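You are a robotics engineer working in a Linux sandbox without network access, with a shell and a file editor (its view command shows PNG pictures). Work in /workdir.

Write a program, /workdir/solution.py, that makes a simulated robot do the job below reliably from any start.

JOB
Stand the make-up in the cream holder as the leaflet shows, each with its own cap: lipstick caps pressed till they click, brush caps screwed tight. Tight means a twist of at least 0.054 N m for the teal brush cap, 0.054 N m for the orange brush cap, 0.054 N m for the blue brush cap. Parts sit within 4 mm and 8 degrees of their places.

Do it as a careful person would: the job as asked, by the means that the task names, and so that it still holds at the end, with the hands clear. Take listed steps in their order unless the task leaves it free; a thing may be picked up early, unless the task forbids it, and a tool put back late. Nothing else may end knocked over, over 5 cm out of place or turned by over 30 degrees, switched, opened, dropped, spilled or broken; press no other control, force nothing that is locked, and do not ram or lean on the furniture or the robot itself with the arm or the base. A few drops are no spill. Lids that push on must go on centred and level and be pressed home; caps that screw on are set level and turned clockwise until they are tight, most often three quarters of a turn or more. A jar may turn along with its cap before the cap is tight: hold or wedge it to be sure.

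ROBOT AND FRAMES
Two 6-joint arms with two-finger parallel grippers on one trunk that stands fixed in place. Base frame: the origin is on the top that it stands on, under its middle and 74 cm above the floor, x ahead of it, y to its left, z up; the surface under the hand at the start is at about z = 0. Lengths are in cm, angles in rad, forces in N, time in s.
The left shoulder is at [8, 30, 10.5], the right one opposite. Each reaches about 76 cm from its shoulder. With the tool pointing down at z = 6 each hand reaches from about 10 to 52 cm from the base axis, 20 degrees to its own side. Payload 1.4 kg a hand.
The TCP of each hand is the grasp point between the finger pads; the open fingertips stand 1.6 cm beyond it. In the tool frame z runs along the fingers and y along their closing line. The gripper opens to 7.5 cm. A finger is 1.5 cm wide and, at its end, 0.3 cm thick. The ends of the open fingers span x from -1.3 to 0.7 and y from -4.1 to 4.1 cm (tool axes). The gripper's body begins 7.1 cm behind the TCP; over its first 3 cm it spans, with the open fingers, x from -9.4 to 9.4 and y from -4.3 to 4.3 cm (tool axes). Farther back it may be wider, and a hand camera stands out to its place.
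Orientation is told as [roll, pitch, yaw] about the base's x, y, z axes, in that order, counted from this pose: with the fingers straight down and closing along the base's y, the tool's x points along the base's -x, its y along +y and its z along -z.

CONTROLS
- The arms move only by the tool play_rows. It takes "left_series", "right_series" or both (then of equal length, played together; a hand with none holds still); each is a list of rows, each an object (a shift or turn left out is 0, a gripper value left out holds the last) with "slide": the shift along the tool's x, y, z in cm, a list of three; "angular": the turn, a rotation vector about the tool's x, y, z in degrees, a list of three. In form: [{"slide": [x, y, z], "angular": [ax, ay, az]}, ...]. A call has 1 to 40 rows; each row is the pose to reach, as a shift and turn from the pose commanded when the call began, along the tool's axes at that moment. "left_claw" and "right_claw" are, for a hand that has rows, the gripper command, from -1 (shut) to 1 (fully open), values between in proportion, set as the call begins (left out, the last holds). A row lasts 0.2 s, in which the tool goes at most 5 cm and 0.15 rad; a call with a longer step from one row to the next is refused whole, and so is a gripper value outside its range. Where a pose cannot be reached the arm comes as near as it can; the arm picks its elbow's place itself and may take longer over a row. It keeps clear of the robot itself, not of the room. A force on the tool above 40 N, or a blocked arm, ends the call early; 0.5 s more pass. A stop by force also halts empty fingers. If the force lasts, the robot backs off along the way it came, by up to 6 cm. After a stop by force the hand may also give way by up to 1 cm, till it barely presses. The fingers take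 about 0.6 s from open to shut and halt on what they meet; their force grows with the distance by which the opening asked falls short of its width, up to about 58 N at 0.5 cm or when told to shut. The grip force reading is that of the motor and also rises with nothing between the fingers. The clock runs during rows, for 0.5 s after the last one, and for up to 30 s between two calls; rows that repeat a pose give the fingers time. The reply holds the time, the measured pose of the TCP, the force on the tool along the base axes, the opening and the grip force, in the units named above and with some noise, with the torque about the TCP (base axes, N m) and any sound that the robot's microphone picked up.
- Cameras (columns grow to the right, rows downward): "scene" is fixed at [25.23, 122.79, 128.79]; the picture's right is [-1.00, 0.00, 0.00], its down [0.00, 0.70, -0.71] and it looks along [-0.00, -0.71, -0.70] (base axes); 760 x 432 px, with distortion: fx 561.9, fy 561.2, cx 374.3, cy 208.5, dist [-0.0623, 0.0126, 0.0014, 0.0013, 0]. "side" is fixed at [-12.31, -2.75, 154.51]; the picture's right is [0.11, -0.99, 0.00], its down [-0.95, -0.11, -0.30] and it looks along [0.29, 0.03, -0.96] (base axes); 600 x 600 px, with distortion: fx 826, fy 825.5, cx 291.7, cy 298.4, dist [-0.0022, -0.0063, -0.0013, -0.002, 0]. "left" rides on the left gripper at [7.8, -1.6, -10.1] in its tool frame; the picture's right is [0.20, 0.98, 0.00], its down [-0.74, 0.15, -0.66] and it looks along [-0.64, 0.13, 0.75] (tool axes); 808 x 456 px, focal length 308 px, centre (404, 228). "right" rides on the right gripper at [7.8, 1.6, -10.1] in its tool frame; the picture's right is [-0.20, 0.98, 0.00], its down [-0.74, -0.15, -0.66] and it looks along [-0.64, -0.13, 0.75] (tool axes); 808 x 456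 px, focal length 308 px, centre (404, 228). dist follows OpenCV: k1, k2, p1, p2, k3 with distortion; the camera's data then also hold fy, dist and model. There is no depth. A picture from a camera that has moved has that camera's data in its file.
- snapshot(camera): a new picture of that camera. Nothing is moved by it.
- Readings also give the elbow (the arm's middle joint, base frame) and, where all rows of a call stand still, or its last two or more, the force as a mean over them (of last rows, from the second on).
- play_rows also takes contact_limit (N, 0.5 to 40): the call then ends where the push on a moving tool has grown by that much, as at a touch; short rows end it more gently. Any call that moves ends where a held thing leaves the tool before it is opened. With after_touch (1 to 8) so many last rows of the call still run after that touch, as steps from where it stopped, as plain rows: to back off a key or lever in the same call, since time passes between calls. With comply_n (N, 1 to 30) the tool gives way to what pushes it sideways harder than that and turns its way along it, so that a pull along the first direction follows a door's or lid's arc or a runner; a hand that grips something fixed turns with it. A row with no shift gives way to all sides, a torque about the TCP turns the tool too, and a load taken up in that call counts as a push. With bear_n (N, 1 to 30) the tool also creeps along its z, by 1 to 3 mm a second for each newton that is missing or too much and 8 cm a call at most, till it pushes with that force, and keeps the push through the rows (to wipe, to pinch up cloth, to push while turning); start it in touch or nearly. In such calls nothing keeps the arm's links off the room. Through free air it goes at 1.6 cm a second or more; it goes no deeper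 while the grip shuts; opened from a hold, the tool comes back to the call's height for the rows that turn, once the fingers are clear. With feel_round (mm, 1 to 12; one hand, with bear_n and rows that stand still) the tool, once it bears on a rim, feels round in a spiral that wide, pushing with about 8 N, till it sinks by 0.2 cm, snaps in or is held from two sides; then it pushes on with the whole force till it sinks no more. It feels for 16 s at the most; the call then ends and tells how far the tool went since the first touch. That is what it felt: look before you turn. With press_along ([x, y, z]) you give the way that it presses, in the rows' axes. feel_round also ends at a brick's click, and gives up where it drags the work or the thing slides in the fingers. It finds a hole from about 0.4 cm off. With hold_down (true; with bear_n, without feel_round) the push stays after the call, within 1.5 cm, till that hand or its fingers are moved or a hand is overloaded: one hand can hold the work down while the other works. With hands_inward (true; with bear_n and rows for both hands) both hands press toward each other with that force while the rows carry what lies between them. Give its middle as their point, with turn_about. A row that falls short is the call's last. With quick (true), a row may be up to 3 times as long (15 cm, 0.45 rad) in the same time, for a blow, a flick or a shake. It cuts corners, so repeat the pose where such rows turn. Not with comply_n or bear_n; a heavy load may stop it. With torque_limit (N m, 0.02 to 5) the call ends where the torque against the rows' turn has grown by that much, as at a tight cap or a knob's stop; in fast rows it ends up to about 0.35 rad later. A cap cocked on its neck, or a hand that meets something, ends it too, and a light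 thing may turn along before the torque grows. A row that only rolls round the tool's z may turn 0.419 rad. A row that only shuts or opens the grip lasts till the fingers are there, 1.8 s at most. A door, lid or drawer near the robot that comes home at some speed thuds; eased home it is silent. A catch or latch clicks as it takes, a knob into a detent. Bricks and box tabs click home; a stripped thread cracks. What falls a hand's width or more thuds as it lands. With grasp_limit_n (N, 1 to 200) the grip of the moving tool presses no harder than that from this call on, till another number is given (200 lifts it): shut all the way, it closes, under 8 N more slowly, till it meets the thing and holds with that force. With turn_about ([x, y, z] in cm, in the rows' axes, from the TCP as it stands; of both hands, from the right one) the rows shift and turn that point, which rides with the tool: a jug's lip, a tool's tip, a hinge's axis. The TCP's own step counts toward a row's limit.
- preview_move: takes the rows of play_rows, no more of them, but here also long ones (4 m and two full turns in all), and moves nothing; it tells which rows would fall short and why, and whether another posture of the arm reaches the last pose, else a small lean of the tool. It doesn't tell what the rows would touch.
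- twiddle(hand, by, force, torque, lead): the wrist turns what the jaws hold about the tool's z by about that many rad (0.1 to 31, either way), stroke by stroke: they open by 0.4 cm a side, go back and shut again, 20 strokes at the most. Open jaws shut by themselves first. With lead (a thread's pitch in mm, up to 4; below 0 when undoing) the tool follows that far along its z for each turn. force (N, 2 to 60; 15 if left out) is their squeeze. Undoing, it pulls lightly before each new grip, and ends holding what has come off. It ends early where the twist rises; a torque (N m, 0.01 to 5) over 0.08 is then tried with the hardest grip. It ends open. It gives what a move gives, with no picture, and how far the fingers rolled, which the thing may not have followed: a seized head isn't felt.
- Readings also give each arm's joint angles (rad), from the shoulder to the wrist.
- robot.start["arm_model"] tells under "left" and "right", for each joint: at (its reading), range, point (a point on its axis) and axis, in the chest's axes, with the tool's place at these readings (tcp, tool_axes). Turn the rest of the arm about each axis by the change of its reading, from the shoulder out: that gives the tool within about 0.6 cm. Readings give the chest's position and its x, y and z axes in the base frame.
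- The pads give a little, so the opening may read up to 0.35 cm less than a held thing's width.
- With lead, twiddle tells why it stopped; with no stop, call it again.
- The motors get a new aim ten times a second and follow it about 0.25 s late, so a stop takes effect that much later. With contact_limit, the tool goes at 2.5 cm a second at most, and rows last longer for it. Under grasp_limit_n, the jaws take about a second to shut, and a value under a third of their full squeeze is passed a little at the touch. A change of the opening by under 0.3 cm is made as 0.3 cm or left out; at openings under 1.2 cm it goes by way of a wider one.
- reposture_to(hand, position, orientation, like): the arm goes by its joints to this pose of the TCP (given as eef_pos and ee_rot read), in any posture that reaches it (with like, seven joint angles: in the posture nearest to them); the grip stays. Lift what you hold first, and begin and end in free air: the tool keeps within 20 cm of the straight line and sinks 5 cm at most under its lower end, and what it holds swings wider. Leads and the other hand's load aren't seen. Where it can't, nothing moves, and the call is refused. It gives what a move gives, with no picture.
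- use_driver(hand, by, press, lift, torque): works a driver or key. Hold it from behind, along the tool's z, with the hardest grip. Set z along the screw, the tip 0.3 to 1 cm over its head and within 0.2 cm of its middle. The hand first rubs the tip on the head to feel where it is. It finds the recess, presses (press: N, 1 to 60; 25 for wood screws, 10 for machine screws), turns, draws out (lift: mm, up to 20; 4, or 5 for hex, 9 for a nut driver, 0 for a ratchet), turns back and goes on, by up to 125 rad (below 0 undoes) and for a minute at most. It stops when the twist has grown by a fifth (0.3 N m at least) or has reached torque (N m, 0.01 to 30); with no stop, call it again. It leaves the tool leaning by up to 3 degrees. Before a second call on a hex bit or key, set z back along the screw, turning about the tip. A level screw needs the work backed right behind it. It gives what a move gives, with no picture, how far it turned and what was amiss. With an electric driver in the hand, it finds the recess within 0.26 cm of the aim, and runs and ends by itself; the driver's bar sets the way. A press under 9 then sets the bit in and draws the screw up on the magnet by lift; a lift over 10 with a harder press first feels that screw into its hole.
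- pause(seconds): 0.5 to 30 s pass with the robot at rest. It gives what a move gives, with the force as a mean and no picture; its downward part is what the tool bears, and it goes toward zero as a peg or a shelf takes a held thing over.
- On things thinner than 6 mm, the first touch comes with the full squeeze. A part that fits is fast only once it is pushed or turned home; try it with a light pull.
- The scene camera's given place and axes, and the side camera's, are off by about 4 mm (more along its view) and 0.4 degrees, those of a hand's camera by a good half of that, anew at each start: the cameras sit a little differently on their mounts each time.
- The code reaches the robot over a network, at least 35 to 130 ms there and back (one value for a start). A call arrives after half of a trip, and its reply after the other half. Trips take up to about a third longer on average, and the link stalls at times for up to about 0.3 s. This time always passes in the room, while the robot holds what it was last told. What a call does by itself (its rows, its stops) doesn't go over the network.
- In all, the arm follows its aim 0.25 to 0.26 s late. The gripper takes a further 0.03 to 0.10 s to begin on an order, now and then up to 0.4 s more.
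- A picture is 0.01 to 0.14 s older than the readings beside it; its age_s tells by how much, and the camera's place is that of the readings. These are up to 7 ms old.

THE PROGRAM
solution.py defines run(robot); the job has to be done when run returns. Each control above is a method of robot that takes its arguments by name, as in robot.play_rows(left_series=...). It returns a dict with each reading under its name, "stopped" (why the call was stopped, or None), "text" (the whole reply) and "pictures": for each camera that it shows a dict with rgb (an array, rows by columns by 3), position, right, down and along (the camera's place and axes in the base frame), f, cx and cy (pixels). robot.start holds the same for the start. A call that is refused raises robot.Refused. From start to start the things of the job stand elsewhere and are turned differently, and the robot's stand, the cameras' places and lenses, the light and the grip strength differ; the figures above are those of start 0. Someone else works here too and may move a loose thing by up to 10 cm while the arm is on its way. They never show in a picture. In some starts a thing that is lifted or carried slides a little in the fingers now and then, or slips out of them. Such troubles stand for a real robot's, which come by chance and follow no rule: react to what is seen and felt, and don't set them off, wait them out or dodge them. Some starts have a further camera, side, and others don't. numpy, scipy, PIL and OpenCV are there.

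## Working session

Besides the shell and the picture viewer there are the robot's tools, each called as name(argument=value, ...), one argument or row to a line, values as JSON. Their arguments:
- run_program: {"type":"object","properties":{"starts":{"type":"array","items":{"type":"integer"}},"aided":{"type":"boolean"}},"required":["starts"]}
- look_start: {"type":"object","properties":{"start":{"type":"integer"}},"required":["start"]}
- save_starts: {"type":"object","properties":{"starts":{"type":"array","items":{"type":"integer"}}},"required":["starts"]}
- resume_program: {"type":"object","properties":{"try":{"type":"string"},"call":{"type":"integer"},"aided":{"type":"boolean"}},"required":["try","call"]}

Start 0 reads:
t: 0.0
left_eef_pos: [39.82, 29.65, 12.39]
left_ee_rot: [-0.003, 0.021, 0.0]
left_wrist_force: [0.3, -0.1, -0.4]
left_torque: [0.03, 0.02, 0.0]
left_gripper_width: 7.51
left_gripper_force: 0.1
left_joint angles: [0.007, 0.454, 0.0, 1.272, 1.435, 1.567, 0.007]
left_elbow: [19.6, 29.89, 34.19]
right_eef_pos: [39.92, -29.71, 12.8]
right_ee_rot: [0.004, 0.017, -0.004]
right_wrist_force: [0.7, 0.3, -0.8]
right_torque: [0.0, 0.0, 0.01]
right_gripper_width: 7.51
right_gripper_force: 0.0
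right_joint angles: [0.005, 0.457, 0.0, 1.251, 1.45, 1.567, 0.009]
right_elbow: [19.68, -29.89, 34.19]
chest position: [-0.01, -0.01, 10.49]
chest axes: [[1.0, 0.0, 0.0], [0.0, 1.0, 0.0], [0.0, 0.0, 1.0]]
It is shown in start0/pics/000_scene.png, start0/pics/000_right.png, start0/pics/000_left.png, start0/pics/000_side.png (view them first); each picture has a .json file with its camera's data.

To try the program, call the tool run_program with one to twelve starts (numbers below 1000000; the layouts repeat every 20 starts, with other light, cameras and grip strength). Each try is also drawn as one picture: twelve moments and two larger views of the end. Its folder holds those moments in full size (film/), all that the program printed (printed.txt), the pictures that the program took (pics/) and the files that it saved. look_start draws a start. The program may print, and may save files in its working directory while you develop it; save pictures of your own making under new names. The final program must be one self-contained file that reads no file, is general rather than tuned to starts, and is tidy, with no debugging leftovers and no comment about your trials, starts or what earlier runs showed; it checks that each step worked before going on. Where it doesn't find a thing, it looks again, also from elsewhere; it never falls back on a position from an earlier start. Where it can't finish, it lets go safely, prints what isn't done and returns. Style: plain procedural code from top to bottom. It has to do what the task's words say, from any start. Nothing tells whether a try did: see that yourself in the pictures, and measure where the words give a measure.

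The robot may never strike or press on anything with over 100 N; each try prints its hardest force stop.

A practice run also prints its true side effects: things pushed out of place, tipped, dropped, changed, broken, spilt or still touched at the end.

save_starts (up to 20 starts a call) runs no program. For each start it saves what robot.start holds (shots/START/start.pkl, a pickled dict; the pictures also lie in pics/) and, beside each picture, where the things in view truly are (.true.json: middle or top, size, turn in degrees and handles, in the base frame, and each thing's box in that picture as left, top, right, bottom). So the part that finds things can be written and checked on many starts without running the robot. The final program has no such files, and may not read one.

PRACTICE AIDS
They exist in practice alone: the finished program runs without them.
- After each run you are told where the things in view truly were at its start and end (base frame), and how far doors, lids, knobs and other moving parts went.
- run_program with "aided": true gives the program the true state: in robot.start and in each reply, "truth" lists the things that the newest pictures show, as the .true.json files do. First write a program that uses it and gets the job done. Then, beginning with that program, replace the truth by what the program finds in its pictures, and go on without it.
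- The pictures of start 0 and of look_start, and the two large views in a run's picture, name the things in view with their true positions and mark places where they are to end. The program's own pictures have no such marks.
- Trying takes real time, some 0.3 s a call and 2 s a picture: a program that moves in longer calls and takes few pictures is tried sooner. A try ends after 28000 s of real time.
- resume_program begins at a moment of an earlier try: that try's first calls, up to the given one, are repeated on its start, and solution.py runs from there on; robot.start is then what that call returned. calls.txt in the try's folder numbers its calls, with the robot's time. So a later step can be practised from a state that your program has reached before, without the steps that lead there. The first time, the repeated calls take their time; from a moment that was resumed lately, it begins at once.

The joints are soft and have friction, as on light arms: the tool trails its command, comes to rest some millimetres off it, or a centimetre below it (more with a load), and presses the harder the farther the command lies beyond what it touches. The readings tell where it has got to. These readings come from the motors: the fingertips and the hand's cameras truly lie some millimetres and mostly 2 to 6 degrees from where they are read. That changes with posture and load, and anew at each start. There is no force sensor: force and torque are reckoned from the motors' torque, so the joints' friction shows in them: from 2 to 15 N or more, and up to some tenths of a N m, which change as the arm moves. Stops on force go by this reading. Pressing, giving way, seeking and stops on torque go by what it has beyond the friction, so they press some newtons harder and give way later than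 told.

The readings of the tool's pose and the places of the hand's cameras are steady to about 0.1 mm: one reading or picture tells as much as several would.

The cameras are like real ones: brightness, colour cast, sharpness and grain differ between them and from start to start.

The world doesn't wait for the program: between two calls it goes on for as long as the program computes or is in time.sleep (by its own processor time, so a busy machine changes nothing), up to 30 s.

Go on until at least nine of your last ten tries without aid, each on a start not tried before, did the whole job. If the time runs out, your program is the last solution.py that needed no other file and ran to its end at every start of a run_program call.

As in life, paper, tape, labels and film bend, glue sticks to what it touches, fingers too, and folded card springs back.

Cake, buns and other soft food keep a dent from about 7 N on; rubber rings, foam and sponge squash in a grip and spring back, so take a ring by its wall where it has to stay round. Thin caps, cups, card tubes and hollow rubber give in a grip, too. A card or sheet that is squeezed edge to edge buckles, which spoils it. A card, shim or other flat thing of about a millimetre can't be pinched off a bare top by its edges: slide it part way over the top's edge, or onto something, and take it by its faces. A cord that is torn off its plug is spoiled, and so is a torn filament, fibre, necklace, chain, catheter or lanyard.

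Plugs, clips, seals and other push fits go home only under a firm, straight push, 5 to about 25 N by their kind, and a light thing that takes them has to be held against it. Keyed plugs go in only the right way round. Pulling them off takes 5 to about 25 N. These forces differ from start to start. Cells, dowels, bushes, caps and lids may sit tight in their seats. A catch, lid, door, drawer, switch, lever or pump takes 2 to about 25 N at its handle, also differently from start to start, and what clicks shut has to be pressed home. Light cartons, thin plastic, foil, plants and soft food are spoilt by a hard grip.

```bash
cd /workdir; ls -laR . | head -50; cat start0/pics/*.json; nproc; free -g; python3 -V
```

```text
.:
total 16
drwxr-xr-x  4 agent agent 4096 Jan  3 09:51 .
drwxr-xr-x 22 root  root  4096 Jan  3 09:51 ..
drwxr-xr-x  2 agent agent 4096 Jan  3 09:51 pics
drwxr-xr-x  3 agent agent 4096 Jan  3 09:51 start0

./pics:
total 8
drwxr-xr-x 2 agent agent 4096 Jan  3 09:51 .
drwxr-xr-x 4 agent agent 4096 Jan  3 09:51 ..

./start0:
total 12
drwxr-xr-x 3 agent agent 4096 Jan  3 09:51 .
drwxr-xr-x 4 agent agent 4096 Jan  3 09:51 ..
drwxr-xr-x 2 agent agent 4096 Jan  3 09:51 pics

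./start0/pics:
total 1956
drwxr-xr-x 2 agent agent   4096 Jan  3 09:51 .
drwxr-xr-x 3 agent agent   4096 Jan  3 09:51 ..
-rw-r--r-- 1 agent agent    195 Jan  1  1970 000_left.json
-rw-r--r-- 1 agent agent 507313 Jan  1  1970 000_left.png
-rw-r--r-- 1 agent agent    198 Jan  1  1970 000_right.json
-rw-r--r-- 1 agent agent 410825 Jan  1  1970 000_right.png
-rw-r--r-- 1 agent agent    271 Jan  1  1970 000_scene.json
-rw-r--r-- 1 agent agent 525004 Jan  1  1970 000_scene.png
-rw-r--r-- 1 agent agent    276 Jan  1  1970 000_side.json
-rw-r--r-- 1 agent agent 525588 Jan  1  1970 000_side.png
{"position": [32.33, 27.98, 22.6], "right": [-0.2016, 0.9795, -0.0011], "down": [0.7521, 0.1554, 0.6406], "along": [0.6276, 0.1283, -0.7679], "f": 308.3, "cx": 404.0, "cy": 228.0, "age_s": 0.017}{"position": [32.31, -28.02, 22.97], "right": [0.2076, 0.9782, -0.0011], "down": [0.7486, -0.1582, 0.6439], "along": [0.6296, -0.1344, -0.7652], "f": 308.3, "cx": 404.0, "cy": 228.0, "age_s": 0.035}{"position": [25.23, 122.79, 128.79], "right": [-1.0, 0.0026, 0.0], "down": [0.0018, 0.6994, -0.7147], "along": [-0.0019, -0.7147, -0.6994], "f": 561.9, "cx": 374.3, "cy": 208.5, "fy": 561.2, "dist": [-0.0623, 0.0126, 0.0014, 0.0013, 0], "model": "radial", "age_s": 0.06}{"position": [-12.31, -2.75, 154.51], "right": [0.1149, -0.9934, 0.0], "down": [-0.9488, -0.1097, -0.2964], "along": [0.2944, 0.034, -0.9551], "f": 826.0, "cx": 291.7, "cy": 298.4, "fy": 825.5, "dist": [-0.0022, -0.0063, -0.0013, -0.002, 0], "model": "radial", "age_s": 0.106}2
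               total        used        free      shared  buff/cache   available
Mem:               3           0           3           0           0           3
Swap:              0           0           0
Python 3.13.15
```

View /workdir/start0/pics/000_scene.png

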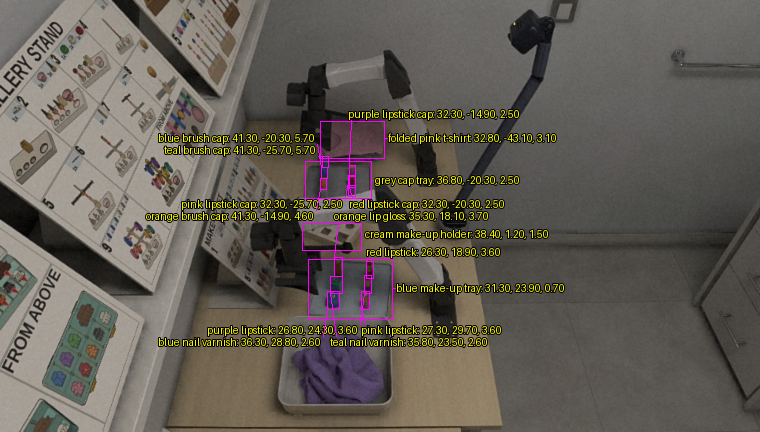

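View /workdir/start0/pics/000_right.png

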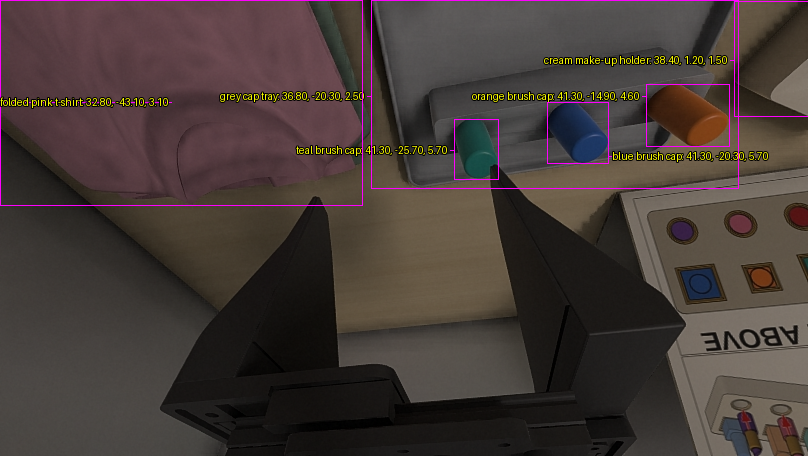

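View /workdir/start0/pics/000_left.png

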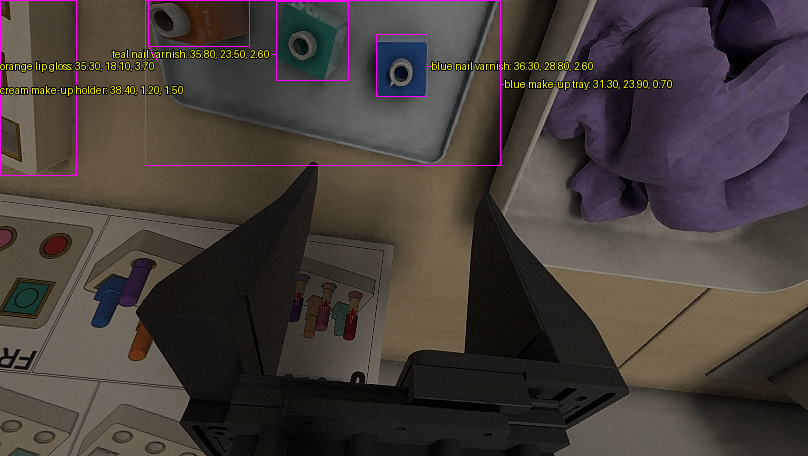

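View /workdir/start0/pics/000_side.png

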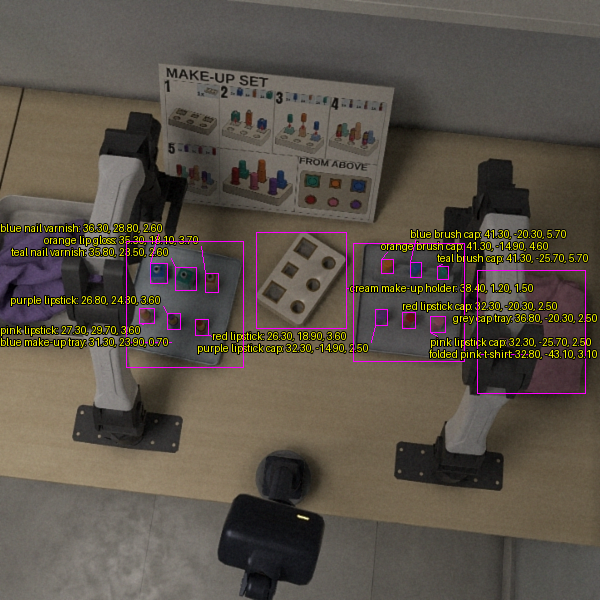

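save_starts(
  starts=[0,1,2,3,4,5,6,7,8,9,10,11,12,13,14,15,16,17,18,19],
)

```text
shots/0: start.pkl, pics/000_scene.true.json, pics/000_right.true.json, pics/000_left.true.json, pics/000_side.true.json
shots/1: start.pkl, pics/000_scene.true.json, pics/000_right.true.json, pics/000_left.true.json, pics/000_side.true.json
shots/2: start.pkl, pics/000_scene.true.json, pics/000_right.true.json, pics/000_left.true.json, pics/000_side.true.json
shots/3: start.pkl, pics/000_scene.true.json, pics/000_right.true.json, pics/000_left.true.json, pics/000_side.true.json
shots/4: start.pkl, pics/000_scene.true.json, pics/000_right.true.json, pics/000_left.true.json, pics/000_side.true.json
shots/5: start.pkl, pics/000_scene.true.json, pics/000_right.true.json, pics/000_left.true.json, pics/000_side.true.json
shots/6: start.pkl, pics/000_scene.true.json, pics/000_right.true.json, pics/000_left.true.json, pics/000_side.true.json
shots/7: start.pkl, pics/000_scene.true.json, pics/000_right.true.json, pics/000_left.true.json, pics/000_side.true.json
shots/8: start.pkl, pics/000_scene.true.json, pics/000_right.true.json, pics/000_left.true.json, pics/000_side.true.json
shots/9: start.pkl, pics/000_scene.true.json, pics/000_right.true.json, pics/000_left.true.json, pics/000_side.true.json
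shots/10: start.pkl, pics/000_scene.true.json, pics/000_right.true.json, pics/000_left.true.json, pics/000_side.true.json
shots/11: start.pkl, pics/000_scene.true.json, pics/000_right.true.json, pics/000_left.true.json, pics/000_side.true.json
shots/12: start.pkl, pics/000_scene.true.json, pics/000_right.true.json, pics/000_left.true.json, pics/000_side.true.json
shots/13: start.pkl, pics/000_scene.true.json, pics/000_right.true.json, pics/000_left.true.json, pics/000_side.true.json
shots/14: start.pkl, pics/000_scene.true.json, pics/000_right.true.json, pics/000_left.true.json, pics/000_side.true.json
shots/15: start.pkl, pics/000_scene.true.json, pics/000_right.true.json, pics/000_left.true.json, pics/000_side.true.json
shots/16: start.pkl, pics/000_scene.true.json, pics/000_right.true.json, pics/000_left.true.json, pics/000_side.true.json
shots/17: start.pkl, pics/000_scene.true.json, pics/000_right.true.json, pics/000_left.true.json, pics/000_side.true.json
shots/18: start.pkl, pics/000_scene.true.json, pics/000_right.true.json, pics/000_left.true.json, pics/000_side.true.json
shots/19: start.pkl, pics/000_scene.true.json, pics/000_right.true.json, pics/000_left.true.json, pics/000_side.true.json
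```

```bash
cd /workdir; ls shots/0/pics; cat shots/0/pics/000_side.true.json; echo; python3 -c "
import pickle
s=pickle.load(open('shots/0/start.pkl','rb'))
for k,v in s.items():
    if k=='pictures':
        for c,p in v.items(): print(c,{a:(b if a!='rgb' else b.shape) for a,b in p.items()})
    else: print(k,v)
"; pip list 2>/dev/null
```

```text
000_left.json
000_left.png
000_left.true.json
000_right.json
000_right.png
000_right.true.json
000_scene.json
000_scene.png
000_scene.true.json
000_side.json
000_side.png
000_side.true.json
{"time_s": 0.0, "things": [{"name": "cream make-up holder", "centre": [38.4, 1.2, 1.5], "size": [16.5, 10.5, 3.0], "yaw": -27.0, "tilt": 0, "foot_top_z": [0.0, 3.0], "box": [256, 232, 346, 328]}, {"name": "red lipstick", "centre": [26.3, 18.9, 3.6], "size": [2.0, 2.0, 6.3], "yaw": -95.0, "tilt": 0, "foot_top_z": [0.4, 6.7], "box": [195, 319, 208, 335]}, {"name": "pink lipstick", "centre": [27.3, 29.7, 3.6], "size": [2.0, 2.0, 6.3], "yaw": -95.0, "tilt": 0, "foot_top_z": [0.4, 6.7], "box": [139, 308, 154, 323]}, {"name": "purple lipstick", "centre": [26.8, 24.3, 3.6], "size": [2.0, 2.0, 6.3], "yaw": -95.0, "tilt": 0, "foot_top_z": [0.4, 6.7], "box": [167, 313, 180, 329]}, {"name": "teal nail varnish", "centre": [35.8, 23.5, 2.6], "size": [2.8, 2.8, 4.4], "yaw": -105.0, "tilt": 0, "foot_top_z": [0.4, 4.8], "box": [175, 267, 196, 290]}, {"name": "orange lip gloss", "centre": [35.3, 18.1, 3.7], "size": [1.9, 1.9, 6.6], "yaw": -93.0, "tilt": 0, "foot_top_z": [0.4, 7.0], "box": [205, 273, 218, 292]}, {"name": "blue nail varnish", "centre": [36.3, 28.8, 2.6], "size": [2.8, 2.8, 4.4], "yaw": -81.0, "tilt": 0, "foot_top_z": [0.4, 4.8], "box": [150, 263, 167, 283]}, {"name": "red lipstick cap", "centre": [32.3, -20.3, 2.5], "size": [2.0, 2.0, 4.2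], "yaw": 90.0, "tilt": 0, "foot_top_z": [0.4, 4.6], "box": [402, 312, 415, 328]}, {"name": "pink lipstick cap", "centre": [32.3, -25.7, 2.5], "size": [2.0, 2.0, 4.2], "yaw": 90.0, "tilt": 0, "foot_top_z": [0.4, 4.6], "box": [430, 316, 445, 332]}, {"name": "purple lipstick cap", "centre": [32.3, -14.9, 2.5], "size": [2.0, 2.0, 4.2], "yaw": 90.0, "tilt": 0, "foot_top_z": [0.4, 4.6], "box": [375, 309, 387, 325]}, {"name": "teal brush cap", "centre": [41.3, -25.7, 5.7], "size": [1.9, 1.9, 5.5], "yaw": 90.0, "tilt": 0, "foot_top_z": [2.9, 8.4], "box": [437, 266, 448, 279]}, {"name": "orange brush cap", "centre": [41.3, -14.9, 4.6], "size": [1.9, 1.9, 7.7], "yaw": 90.0, "tilt": 0, "foot_top_z": [0.7, 8.4], "box": [381, 259, 393, 273]}, {"name": "blue brush cap", "centre": [41.3, -20.3, 5.7], "size": [1.9, 1.9, 5.5], "yaw": 90.0, "tilt": 0, "foot_top_z": [2.9, 8.4], "box": [410, 262, 421, 277]}, {"name": "grey cap tray", "centre": [36.8, -20.3, 2.5], "size": [20.0, 22.0, 5.0], "yaw": -90.0, "tilt": 0, "foot_top_z": [0.0, 5.0], "box": [353, 243, 464, 361]}, {"name": "blue make-up tray", "centre": [31.3, 23.9, 0.7], "size": [20.0, 22.0, 1.3], "yaw": -95.0, "tilt": 0, "foot_top_z": [0.0, 1.3], "box": [126, 241, 243, 367]}, {"name": "folded pink t-shirt", "centre": [32.8, -43.1, 3.1], "size": [21.5, 24.4, 2.1], "yaw": -89.0, "tilt": 0, "foot_top_z": [2.1, 4.1], "box": [477, 270, 585, 393]}]}
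stopped None
text t: 0.0
left_eef_pos: [39.82, 29.65, 12.39]
left_ee_rot: [-0.003, 0.021, 0.0]
left_wrist_force: [0.3, -0.1, -0.4]
left_torque: [0.03, 0.02, 0.0]
left_gripper_width: 7.51
left_gripper_force: 0.1
left_joint angles: [0.007, 0.454, 0.0, 1.272, 1.435, 1.567, 0.007]
left_elbow: [19.6, 29.89, 34.19]
right_eef_pos: [39.92, -29.71, 12.8]
right_ee_rot: [0.004, 0.017, -0.004]
right_wrist_force: [0.7, 0.3, -0.8]
right_torque: [0.0, 0.0, 0.01]
right_gripper_width: 7.51
right_gripper_force: 0.0
right_joint angles: [0.005, 0.457, 0.0, 1.251, 1.45, 1.567, 0.009]
right_elbow: [19.68, -29.89, 34.19]
chest position: [-0.01, -0.01, 10.49]
chest axes: [[1.0, 0.0, 0.0], [0.0, 1.0, 0.0], [0.0, 0.0, 1.0]]
t 0.0
left_eef_pos [39.82, 29.65, 12.39]
left_ee_rot [-0.003, 0.021, 0.0]
left_wrist_force [0.3, -0.1, -0.4]
left_torque [0.03, 0.02, 0.0]
left_gripper_width 7.51
left_gripper_force 0.1
left_joint angles [0.007, 0.454, 0.0, 1.272, 1.435, 1.567, 0.007]
left_elbow [19.6, 29.89, 34.19]
right_eef_pos [39.92, -29.71, 12.8]
right_ee_rot [0.004, 0.017, -0.004]
right_wrist_force [0.7, 0.3, -0.8]
right_torque [0.0, 0.0, 0.01]
right_gripper_width 7.51
right_gripper_force 0.0
right_joint angles [0.005, 0.457, 0.0, 1.251, 1.45, 1.567, 0.009]
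right_elbow [19.68, -29.89, 34.19]
chest position [-0.01, -0.01, 10.49]
chest axes [[1.0, 0.0, 0.0], [0.0, 1.0, 0.0], [0.0, 0.0, 1.0]]
scene {'position': array([ 25.23, 122.79, 128.79]), 'right': array([-1.    ,  0.0026,  0.    ]), 'down': array([ 0.0018,  0.6994, -0.7147]), 'along': array([-0.0019, -0.7147, -0.6994]), 'f': 561.9, 'cx': 374.3, 'cy': 208.5, 'fy': 561.2, 'dist': array([-0.0623,  0.0126,  0.0014,  0.0013,  0.    ]), 'model': 'radial', 'age_s': 0.06, 'rgb': (432, 760, 3)}
right {'position': array([ 32.31, -28.02,  22.97]), 'right': array([ 0.2076,  0.9782, -0.0011]), 'down': array([ 0.7486, -0.1582,  0.6439]), 'along': array([ 0.6296, -0.1344, -0.7652]), 'f': 308.3, 'cx': 404.0, 'cy': 228.0, 'age_s': 0.035, 'rgb': (456, 808, 3)}
left {'position': array([32.33, 27.98, 22.6 ]), 'right': array([-0.2016,  0.9795, -0.0011]), 'down': array([0.7521, 0.1554, 0.6406]), 'along': array([ 0.6276,  0.1283, -0.7679]), 'f': 308.3, 'cx': 404.0, 'cy': 228.0, 'age_s': 0.017, 'rgb': (456, 808, 3)}
side {'position': array([-12.31,  -2.75, 154.51]), 'right': array([ 0.1149, -0.9934,  0.    ]), 'down': array([-0.9488, -0.1097, -0.2964]), 'along': array([ 0.2944,  0.034 , -0.9551]), 'f': 826.0, 'cx': 291.7, 'cy': 298.4, 'fy': 825.5, 'dist': array([-0.0022, -0.0063, -0.0013, -0.002 ,  0.    ]), 'model': 'radial', 'age_s': 0.106, 'rgb': (600, 600, 3)}
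arm_model {'left': {'at': [0.00733, 0.45466, 0.0, 1.27287, 1.43518, 1.56643, 0.00733], 'range': [[-2.58309, 3.01942], [-1.53589, 2.05949], [0.0, 0.0], [0.03491, 3.05433], [-1.53589, 1.53589], [0.03491, 3.10669], [-2.05949, 2.05949]], 'point': [[6.0, 30.0, -4.09], [8.0, 29.98, 0.0], [8.0, 29.98, 0.0], [19.59, 29.9, 23.72], [44.73, 29.72, 25.82], [48.52, 29.69, 18.34], [44.5, 29.71, 14.9]], 'axis': [[0.0, 0.0, -1.0], [0.0073, 1.0, 0.0], [0.0, 0.0, 0.0], [0.0073, 1.0, 0.0], [0.0073, 1.0, 0.0], [0.9998, -0.0073, -0.0212], [0.0212, 0.0042, 0.9998]], 'slides': [False, False, False, False, False, False, False], 'tcp': [39.82, 29.65, 1.89], 'tool_axes': [[-0.9998, 0.0, 0.0212], [-0.0001, 1.0, -0.0042], [-0.0212, -0.0042, -0.9998]]}, 'right': {'at': [0.00559, 0.4571, 0.0, 1.25175, 1.44985, 1.56696, 0.00855], 'range': [[-2.58309, 3.01942], [-1.53589, 2.05949], [0.0, 0.0], [0.03491, 3.05433], [-1.53589, 1.53589], [0.03491, 3.10669], [-2.05949, 2.05949]], 'point': [[6.0, -30.0, -4.09], [8.0, -29.99, 0.0], [8.0, -29.99, 0.0], [19.65, -29.92, 23.69], [44.74, -29.78, 26.26], [48.56, -29.76, 18.8], [44.55, -29.77, 15.34]], 'axis': [[0.0, 0.0, 1.0], [-0.0055, 1.0, 0.0], [0.0, 0.0, 0.0], [-0.0055, 1.0, 0.0], [-0.0055, 1.0, 0.0], [-0.9998, -0.0055, 0.0172], [-0.0172, 0.0037, -0.9998]], 'slides': [False, False, False, False, False, False, False], 'tcp': [39.93, -29.71, 2.31], 'tool_axes': [[-0.9998, 0.003, 0.0172], [0.0031, 1.0, 0.0036], [-0.0172, 0.0037, -0.9998]]}}
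```

```bash
cd /workdir; python3 -c "
import json,glob,pickle
for i in range(20):
    s=pickle.load(open(f'shots/{i}/start.pkl','rb'))
    print('==',i,list(s['pictures']), s['left_eef_pos'], s['right_eef_pos'], s['left_ee_rot'])
    th={}
    for f in glob.glob(f'shots/{i}/pics/*.true.json'):
        for t in json.load(open(f))['things']: th[t['name']]=t
    for n in sorted(th):
        t=th[n]; print('   ',n,t['centre'],t['size'],t['yaw'],t['tilt'],t['foot_top_z'], [k for k in t if k not in ('name','centre','size','yaw','tilt','foot_top_z','box')])
" | head -130; python3 -c "
import numpy,scipy,cv2,PIL;print(numpy.__version__,scipy.__version__,cv2.__version__,PIL.__version__)"; python3 -c "import matplotlib" ; python3 -c "import torch"; python3 -c "import sklearn"; which gcc g++ cc
```

```text
== 0 ['scene', 'right', 'left', 'side'] [39.82, 29.65, 12.39] [39.92, -29.71, 12.8] [-0.003, 0.021, 0.0]
    blue brush cap [41.3, -20.3, 5.7] [1.9, 1.9, 5.5] 90.0 0 [2.9, 8.4] []
    blue make-up tray [31.3, 23.9, 0.7] [20.0, 22.0, 1.3] -95.0 0 [0.0, 1.3] []
    blue nail varnish [36.3, 28.8, 2.6] [2.8, 2.8, 4.4] -81.0 0 [0.4, 4.8] []
    cream make-up holder [38.4, 1.2, 1.5] [16.5, 10.5, 3.0] -27.0 0 [0.0, 3.0] []
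    folded pink t-shirt [32.8, -43.1, 3.1] [21.5, 24.4, 2.1] -89.0 0 [2.1, 4.1] []
    grey cap tray [36.8, -20.3, 2.5] [20.0, 22.0, 5.0] -90.0 0 [0.0, 5.0] []
    orange brush cap [41.3, -14.9, 4.6] [1.9, 1.9, 7.7] 90.0 0 [0.7, 8.4] []
    orange lip gloss [35.3, 18.1, 3.7] [1.9, 1.9, 6.6] -93.0 0 [0.4, 7.0] []
    pink lipstick [27.3, 29.7, 3.6] [2.0, 2.0, 6.3] -95.0 0 [0.4, 6.7] []
    pink lipstick cap [32.3, -25.7, 2.5] [2.0, 2.0, 4.2] 90.0 0 [0.4, 4.6] []
    purple lipstick [26.8, 24.3, 3.6] [2.0, 2.0, 6.3] -95.0 0 [0.4, 6.7] []
    purple lipstick cap [32.3, -14.9, 2.5] [2.0, 2.0, 4.2] 90.0 0 [0.4, 4.6] []
    red lipstick [26.3, 18.9, 3.6] [2.0, 2.0, 6.3] -95.0 0 [0.4, 6.7] []
    red lipstick cap [32.3, -20.3, 2.5] [2.0, 2.0, 4.2] 90.0 0 [0.4, 4.6] []
    teal brush cap [41.3, -25.7, 5.7] [1.9, 1.9, 5.5] 90.0 0 [2.9, 8.4] []
    teal nail varnish [35.8, 23.5, 2.6] [2.8, 2.8, 4.4] -105.0 0 [0.4, 4.8] []
== 1 ['scene', 'right', 'left', 'side'] [39.75, 29.57, 10.55] [39.82, -29.65, 11.59] [-0.008, 0.025, -0.004]
    blue brush cap [43.4, -19.7, 5.7] [1.9, 1.9, 5.5] 88.0 0 [2.9, 8.4] []
    blue make-up tray [34.1, 21.8, 0.7] [20.0, 22.0, 1.3] -80.0 0 [0.0, 1.3] []
    blue nail varnish [37.6, 28.0, 2.6] [2.8, 2.8, 4.4] -66.0 0 [0.4, 4.8] []
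    cream make-up holder [38.4, 0.4, 1.5] [16.5, 10.5, 3.0] -21.0 0 [0.0, 3.0] []
    folded pink t-shirt [32.8, -43.1, 3.1] [21.5, 24.4, 2.1] -89.0 0 [2.1, 4.1] []
    grey cap tray [38.9, -19.6, 2.5] [20.0, 22.0, 5.0] -92.0 0 [0.0, 5.0] []
    orange brush cap [43.5, -14.3, 4.6] [1.9, 1.9, 7.7] 88.0 0 [0.7, 8.4] []
    orange lip gloss [39.5, 17.3, 3.7] [1.9, 1.9, 6.6] -78.0 0 [0.4, 7.0] []
    pink lipstick [28.7, 26.4, 3.6] [2.0, 2.0, 6.3] -80.0 0 [0.4, 6.7] []
    pink lipstick cap [34.2, -24.9, 2.5] [2.0, 2.0, 4.2] 88.0 0 [0.4, 4.6] []
    purple lipstick [29.7, 21.0, 3.6] [2.0, 2.0, 6.3] -80.0 0 [0.4, 6.7] []
    purple lipstick cap [34.5, -14.1, 2.5] [2.0, 2.0, 4.2] 88.0 0 [0.4, 4.6] []
    red lipstick [30.6, 15.7, 3.6] [2.0, 2.0, 6.3] -80.0 0 [0.4, 6.7] []
    red lipstick cap [34.4, -19.5, 2.5] [2.0, 2.0, 4.2] 88.0 0 [0.4, 4.6] []
    teal brush cap [43.2, -25.1, 5.7] [1.9, 1.9, 5.5] 88.0 0 [2.9, 8.4] []
    teal nail varnish [38.5, 22.6, 2.6] [2.8, 2.8, 4.4] -90.0 0 [0.4, 4.8] []
== 2 ['scene', 'right', 'left', 'side'] [39.67, 29.65, 11.01] [39.66, -29.61, 11.86] [-0.004, 0.026, 0.0]
    blue brush cap [37.6, -28.6, 5.7] [1.9, 1.9, 5.5] 90.0 0 [2.9, 8.4] []
    blue nail varnish [41.3, 20.1, 2.6] [2.8, 2.8, 4.4] -76.0 0 [0.4, 4.8] []
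    cream make-up holder [41.2, -7.1, 1.5] [16.5, 10.5, 3.0] 71.0 0 [0.0, 3.0] []
    grey cap tray [33.1, -28.6, 2.5] [20.0, 22.0, 5.0] -90.0 0 [0.0, 5.0] []
    orange brush cap [37.5, -23.2, 4.6] [1.9, 1.9, 7.7] 90.0 0 [0.7, 8.4] []
    orange lip gloss [41.3, 9.3, 3.7] [1.9, 1.9, 6.6] -88.0 0 [0.4, 7.0] []
    pink lipstick [32.3, 20.1, 3.6] [2.0, 2.0, 6.3] -90.0 0 [0.4, 6.7] []
    pink lipstick cap [28.6, -34.1, 2.5] [2.0, 2.0, 4.2] 90.0 0 [0.4, 4.6] []
    purple lipstick [32.3, 14.7, 3.6] [2.0, 2.0, 6.3] -90.0 0 [0.4, 6.7] []
    purple lipstick cap [28.5, -23.3, 2.5] [2.0, 2.0, 4.2] 90.0 0 [0.4, 4.6] []
2.3.5 1.16.1 4.12.0 12.3.0Traceback (most recent call last):
  File "<string>", line 10, in <module>
    t=th[n]; print('   ',n,t['centre'],t['size'],t['yaw'],t['tilt'],t['foot_top_z'], [k for k in t if k not in ('name','centre','size','yaw','tilt','foot_top_z','box')])
                                       ~^^^^^^^^
KeyError: 'size'
Traceback (most recent call last):
  File "<string>", line 1, in <module>
    import matplotlib
ModuleNotFoundError: No module named 'matplotlib'
Traceback (most recent call last):
  File "<string>", line 1, in <module>
    import torch
ModuleNotFoundError: No module named 'torch'
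Traceback (most recent call last):
  File "<string>", line 1, in <module>
    import sklearn
ModuleNotFoundError: No module named 'sklearn'
which: no gcc in (/usr/local/sbin:/usr/local/bin:/usr/sbin:/usr/bin:/sbin:/bin)
which: no g++ in (/usr/local/sbin:/usr/local/bin:/usr/sbin:/usr/bin:/sbin:/bin)
which: no cc in (/usr/local/sbin:/usr/local/bin:/usr/sbin:/usr/bin:/sbin:/bin)
```

```bash
cd /workdir; mkdir -p v; python3 -c "
import cv2,numpy as np,os
for name,cam in (('scene','scene'),('side','side')):
    ims=[]
    for i in range(20):
        f=f'shots/{i}/pics/000_{cam}.png'
        if os.path.exists(f):
            im=cv2.imread(f); print(i,cam,im.shape)
            im=cv2.resize(im,(480,int(480*im.shape[0]/im.shape[1])),interpolation=cv2.INTER_AREA)
            cv2.putText(im,str(i),(5,20),0,0.7,(0,255,255),2)
            ims.append(im)
    H=max(i.shape[0] for i in ims)
    ims=[np.pad(i,((0,H-i.shape[0]),(0,0),(0,0))) for i in ims]
    while len(ims)%4: ims.append(np.zeros_like(ims[0]))
    cv2.imwrite(f'v/all_{name}.png',np.vstack([np.hstack(ims[k:k+4]) for k in range(0,len(ims),4)]))
"
```

```text
0 scene (432, 760, 3)
1 scene (432, 760, 3)
2 scene (432, 760, 3)
3 scene (432, 760, 3)
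4 scene (432, 760, 3)
5 scene (432, 760, 3)
6 scene (432, 760, 3)
7 scene (432, 760, 3)
8 scene (432, 760, 3)
9 scene (432, 760, 3)
10 scene (432, 760, 3)
11 scene (432, 760, 3)
12 scene (432, 760, 3)
13 scene (432, 760, 3)
14 scene (432, 760, 3)
15 scene (432, 760, 3)
16 scene (432, 760, 3)
17 scene (432, 760, 3)
18 scene (432, 760, 3)
19 scene (432, 760, 3)
0 side (600, 600, 3)
1 side (600, 600, 3)
2 side (600, 600, 3)
3 side (600, 600, 3)
4 side (600, 600, 3)
5 side (600, 600, 3)
6 side (600, 600, 3)
7 side (600, 600, 3)
8 side (600, 600, 3)
9 side (600, 600, 3)
10 side (600, 600, 3)
11 side (600, 600, 3)
12 side (600, 600, 3)
13 side (600, 600, 3)
14 side (600, 600, 3)
15 side (600, 600, 3)
16 side (600, 600, 3)
17 side (600, 600, 3)
18 side (600, 600, 3)
19 side (600, 600, 3)
```

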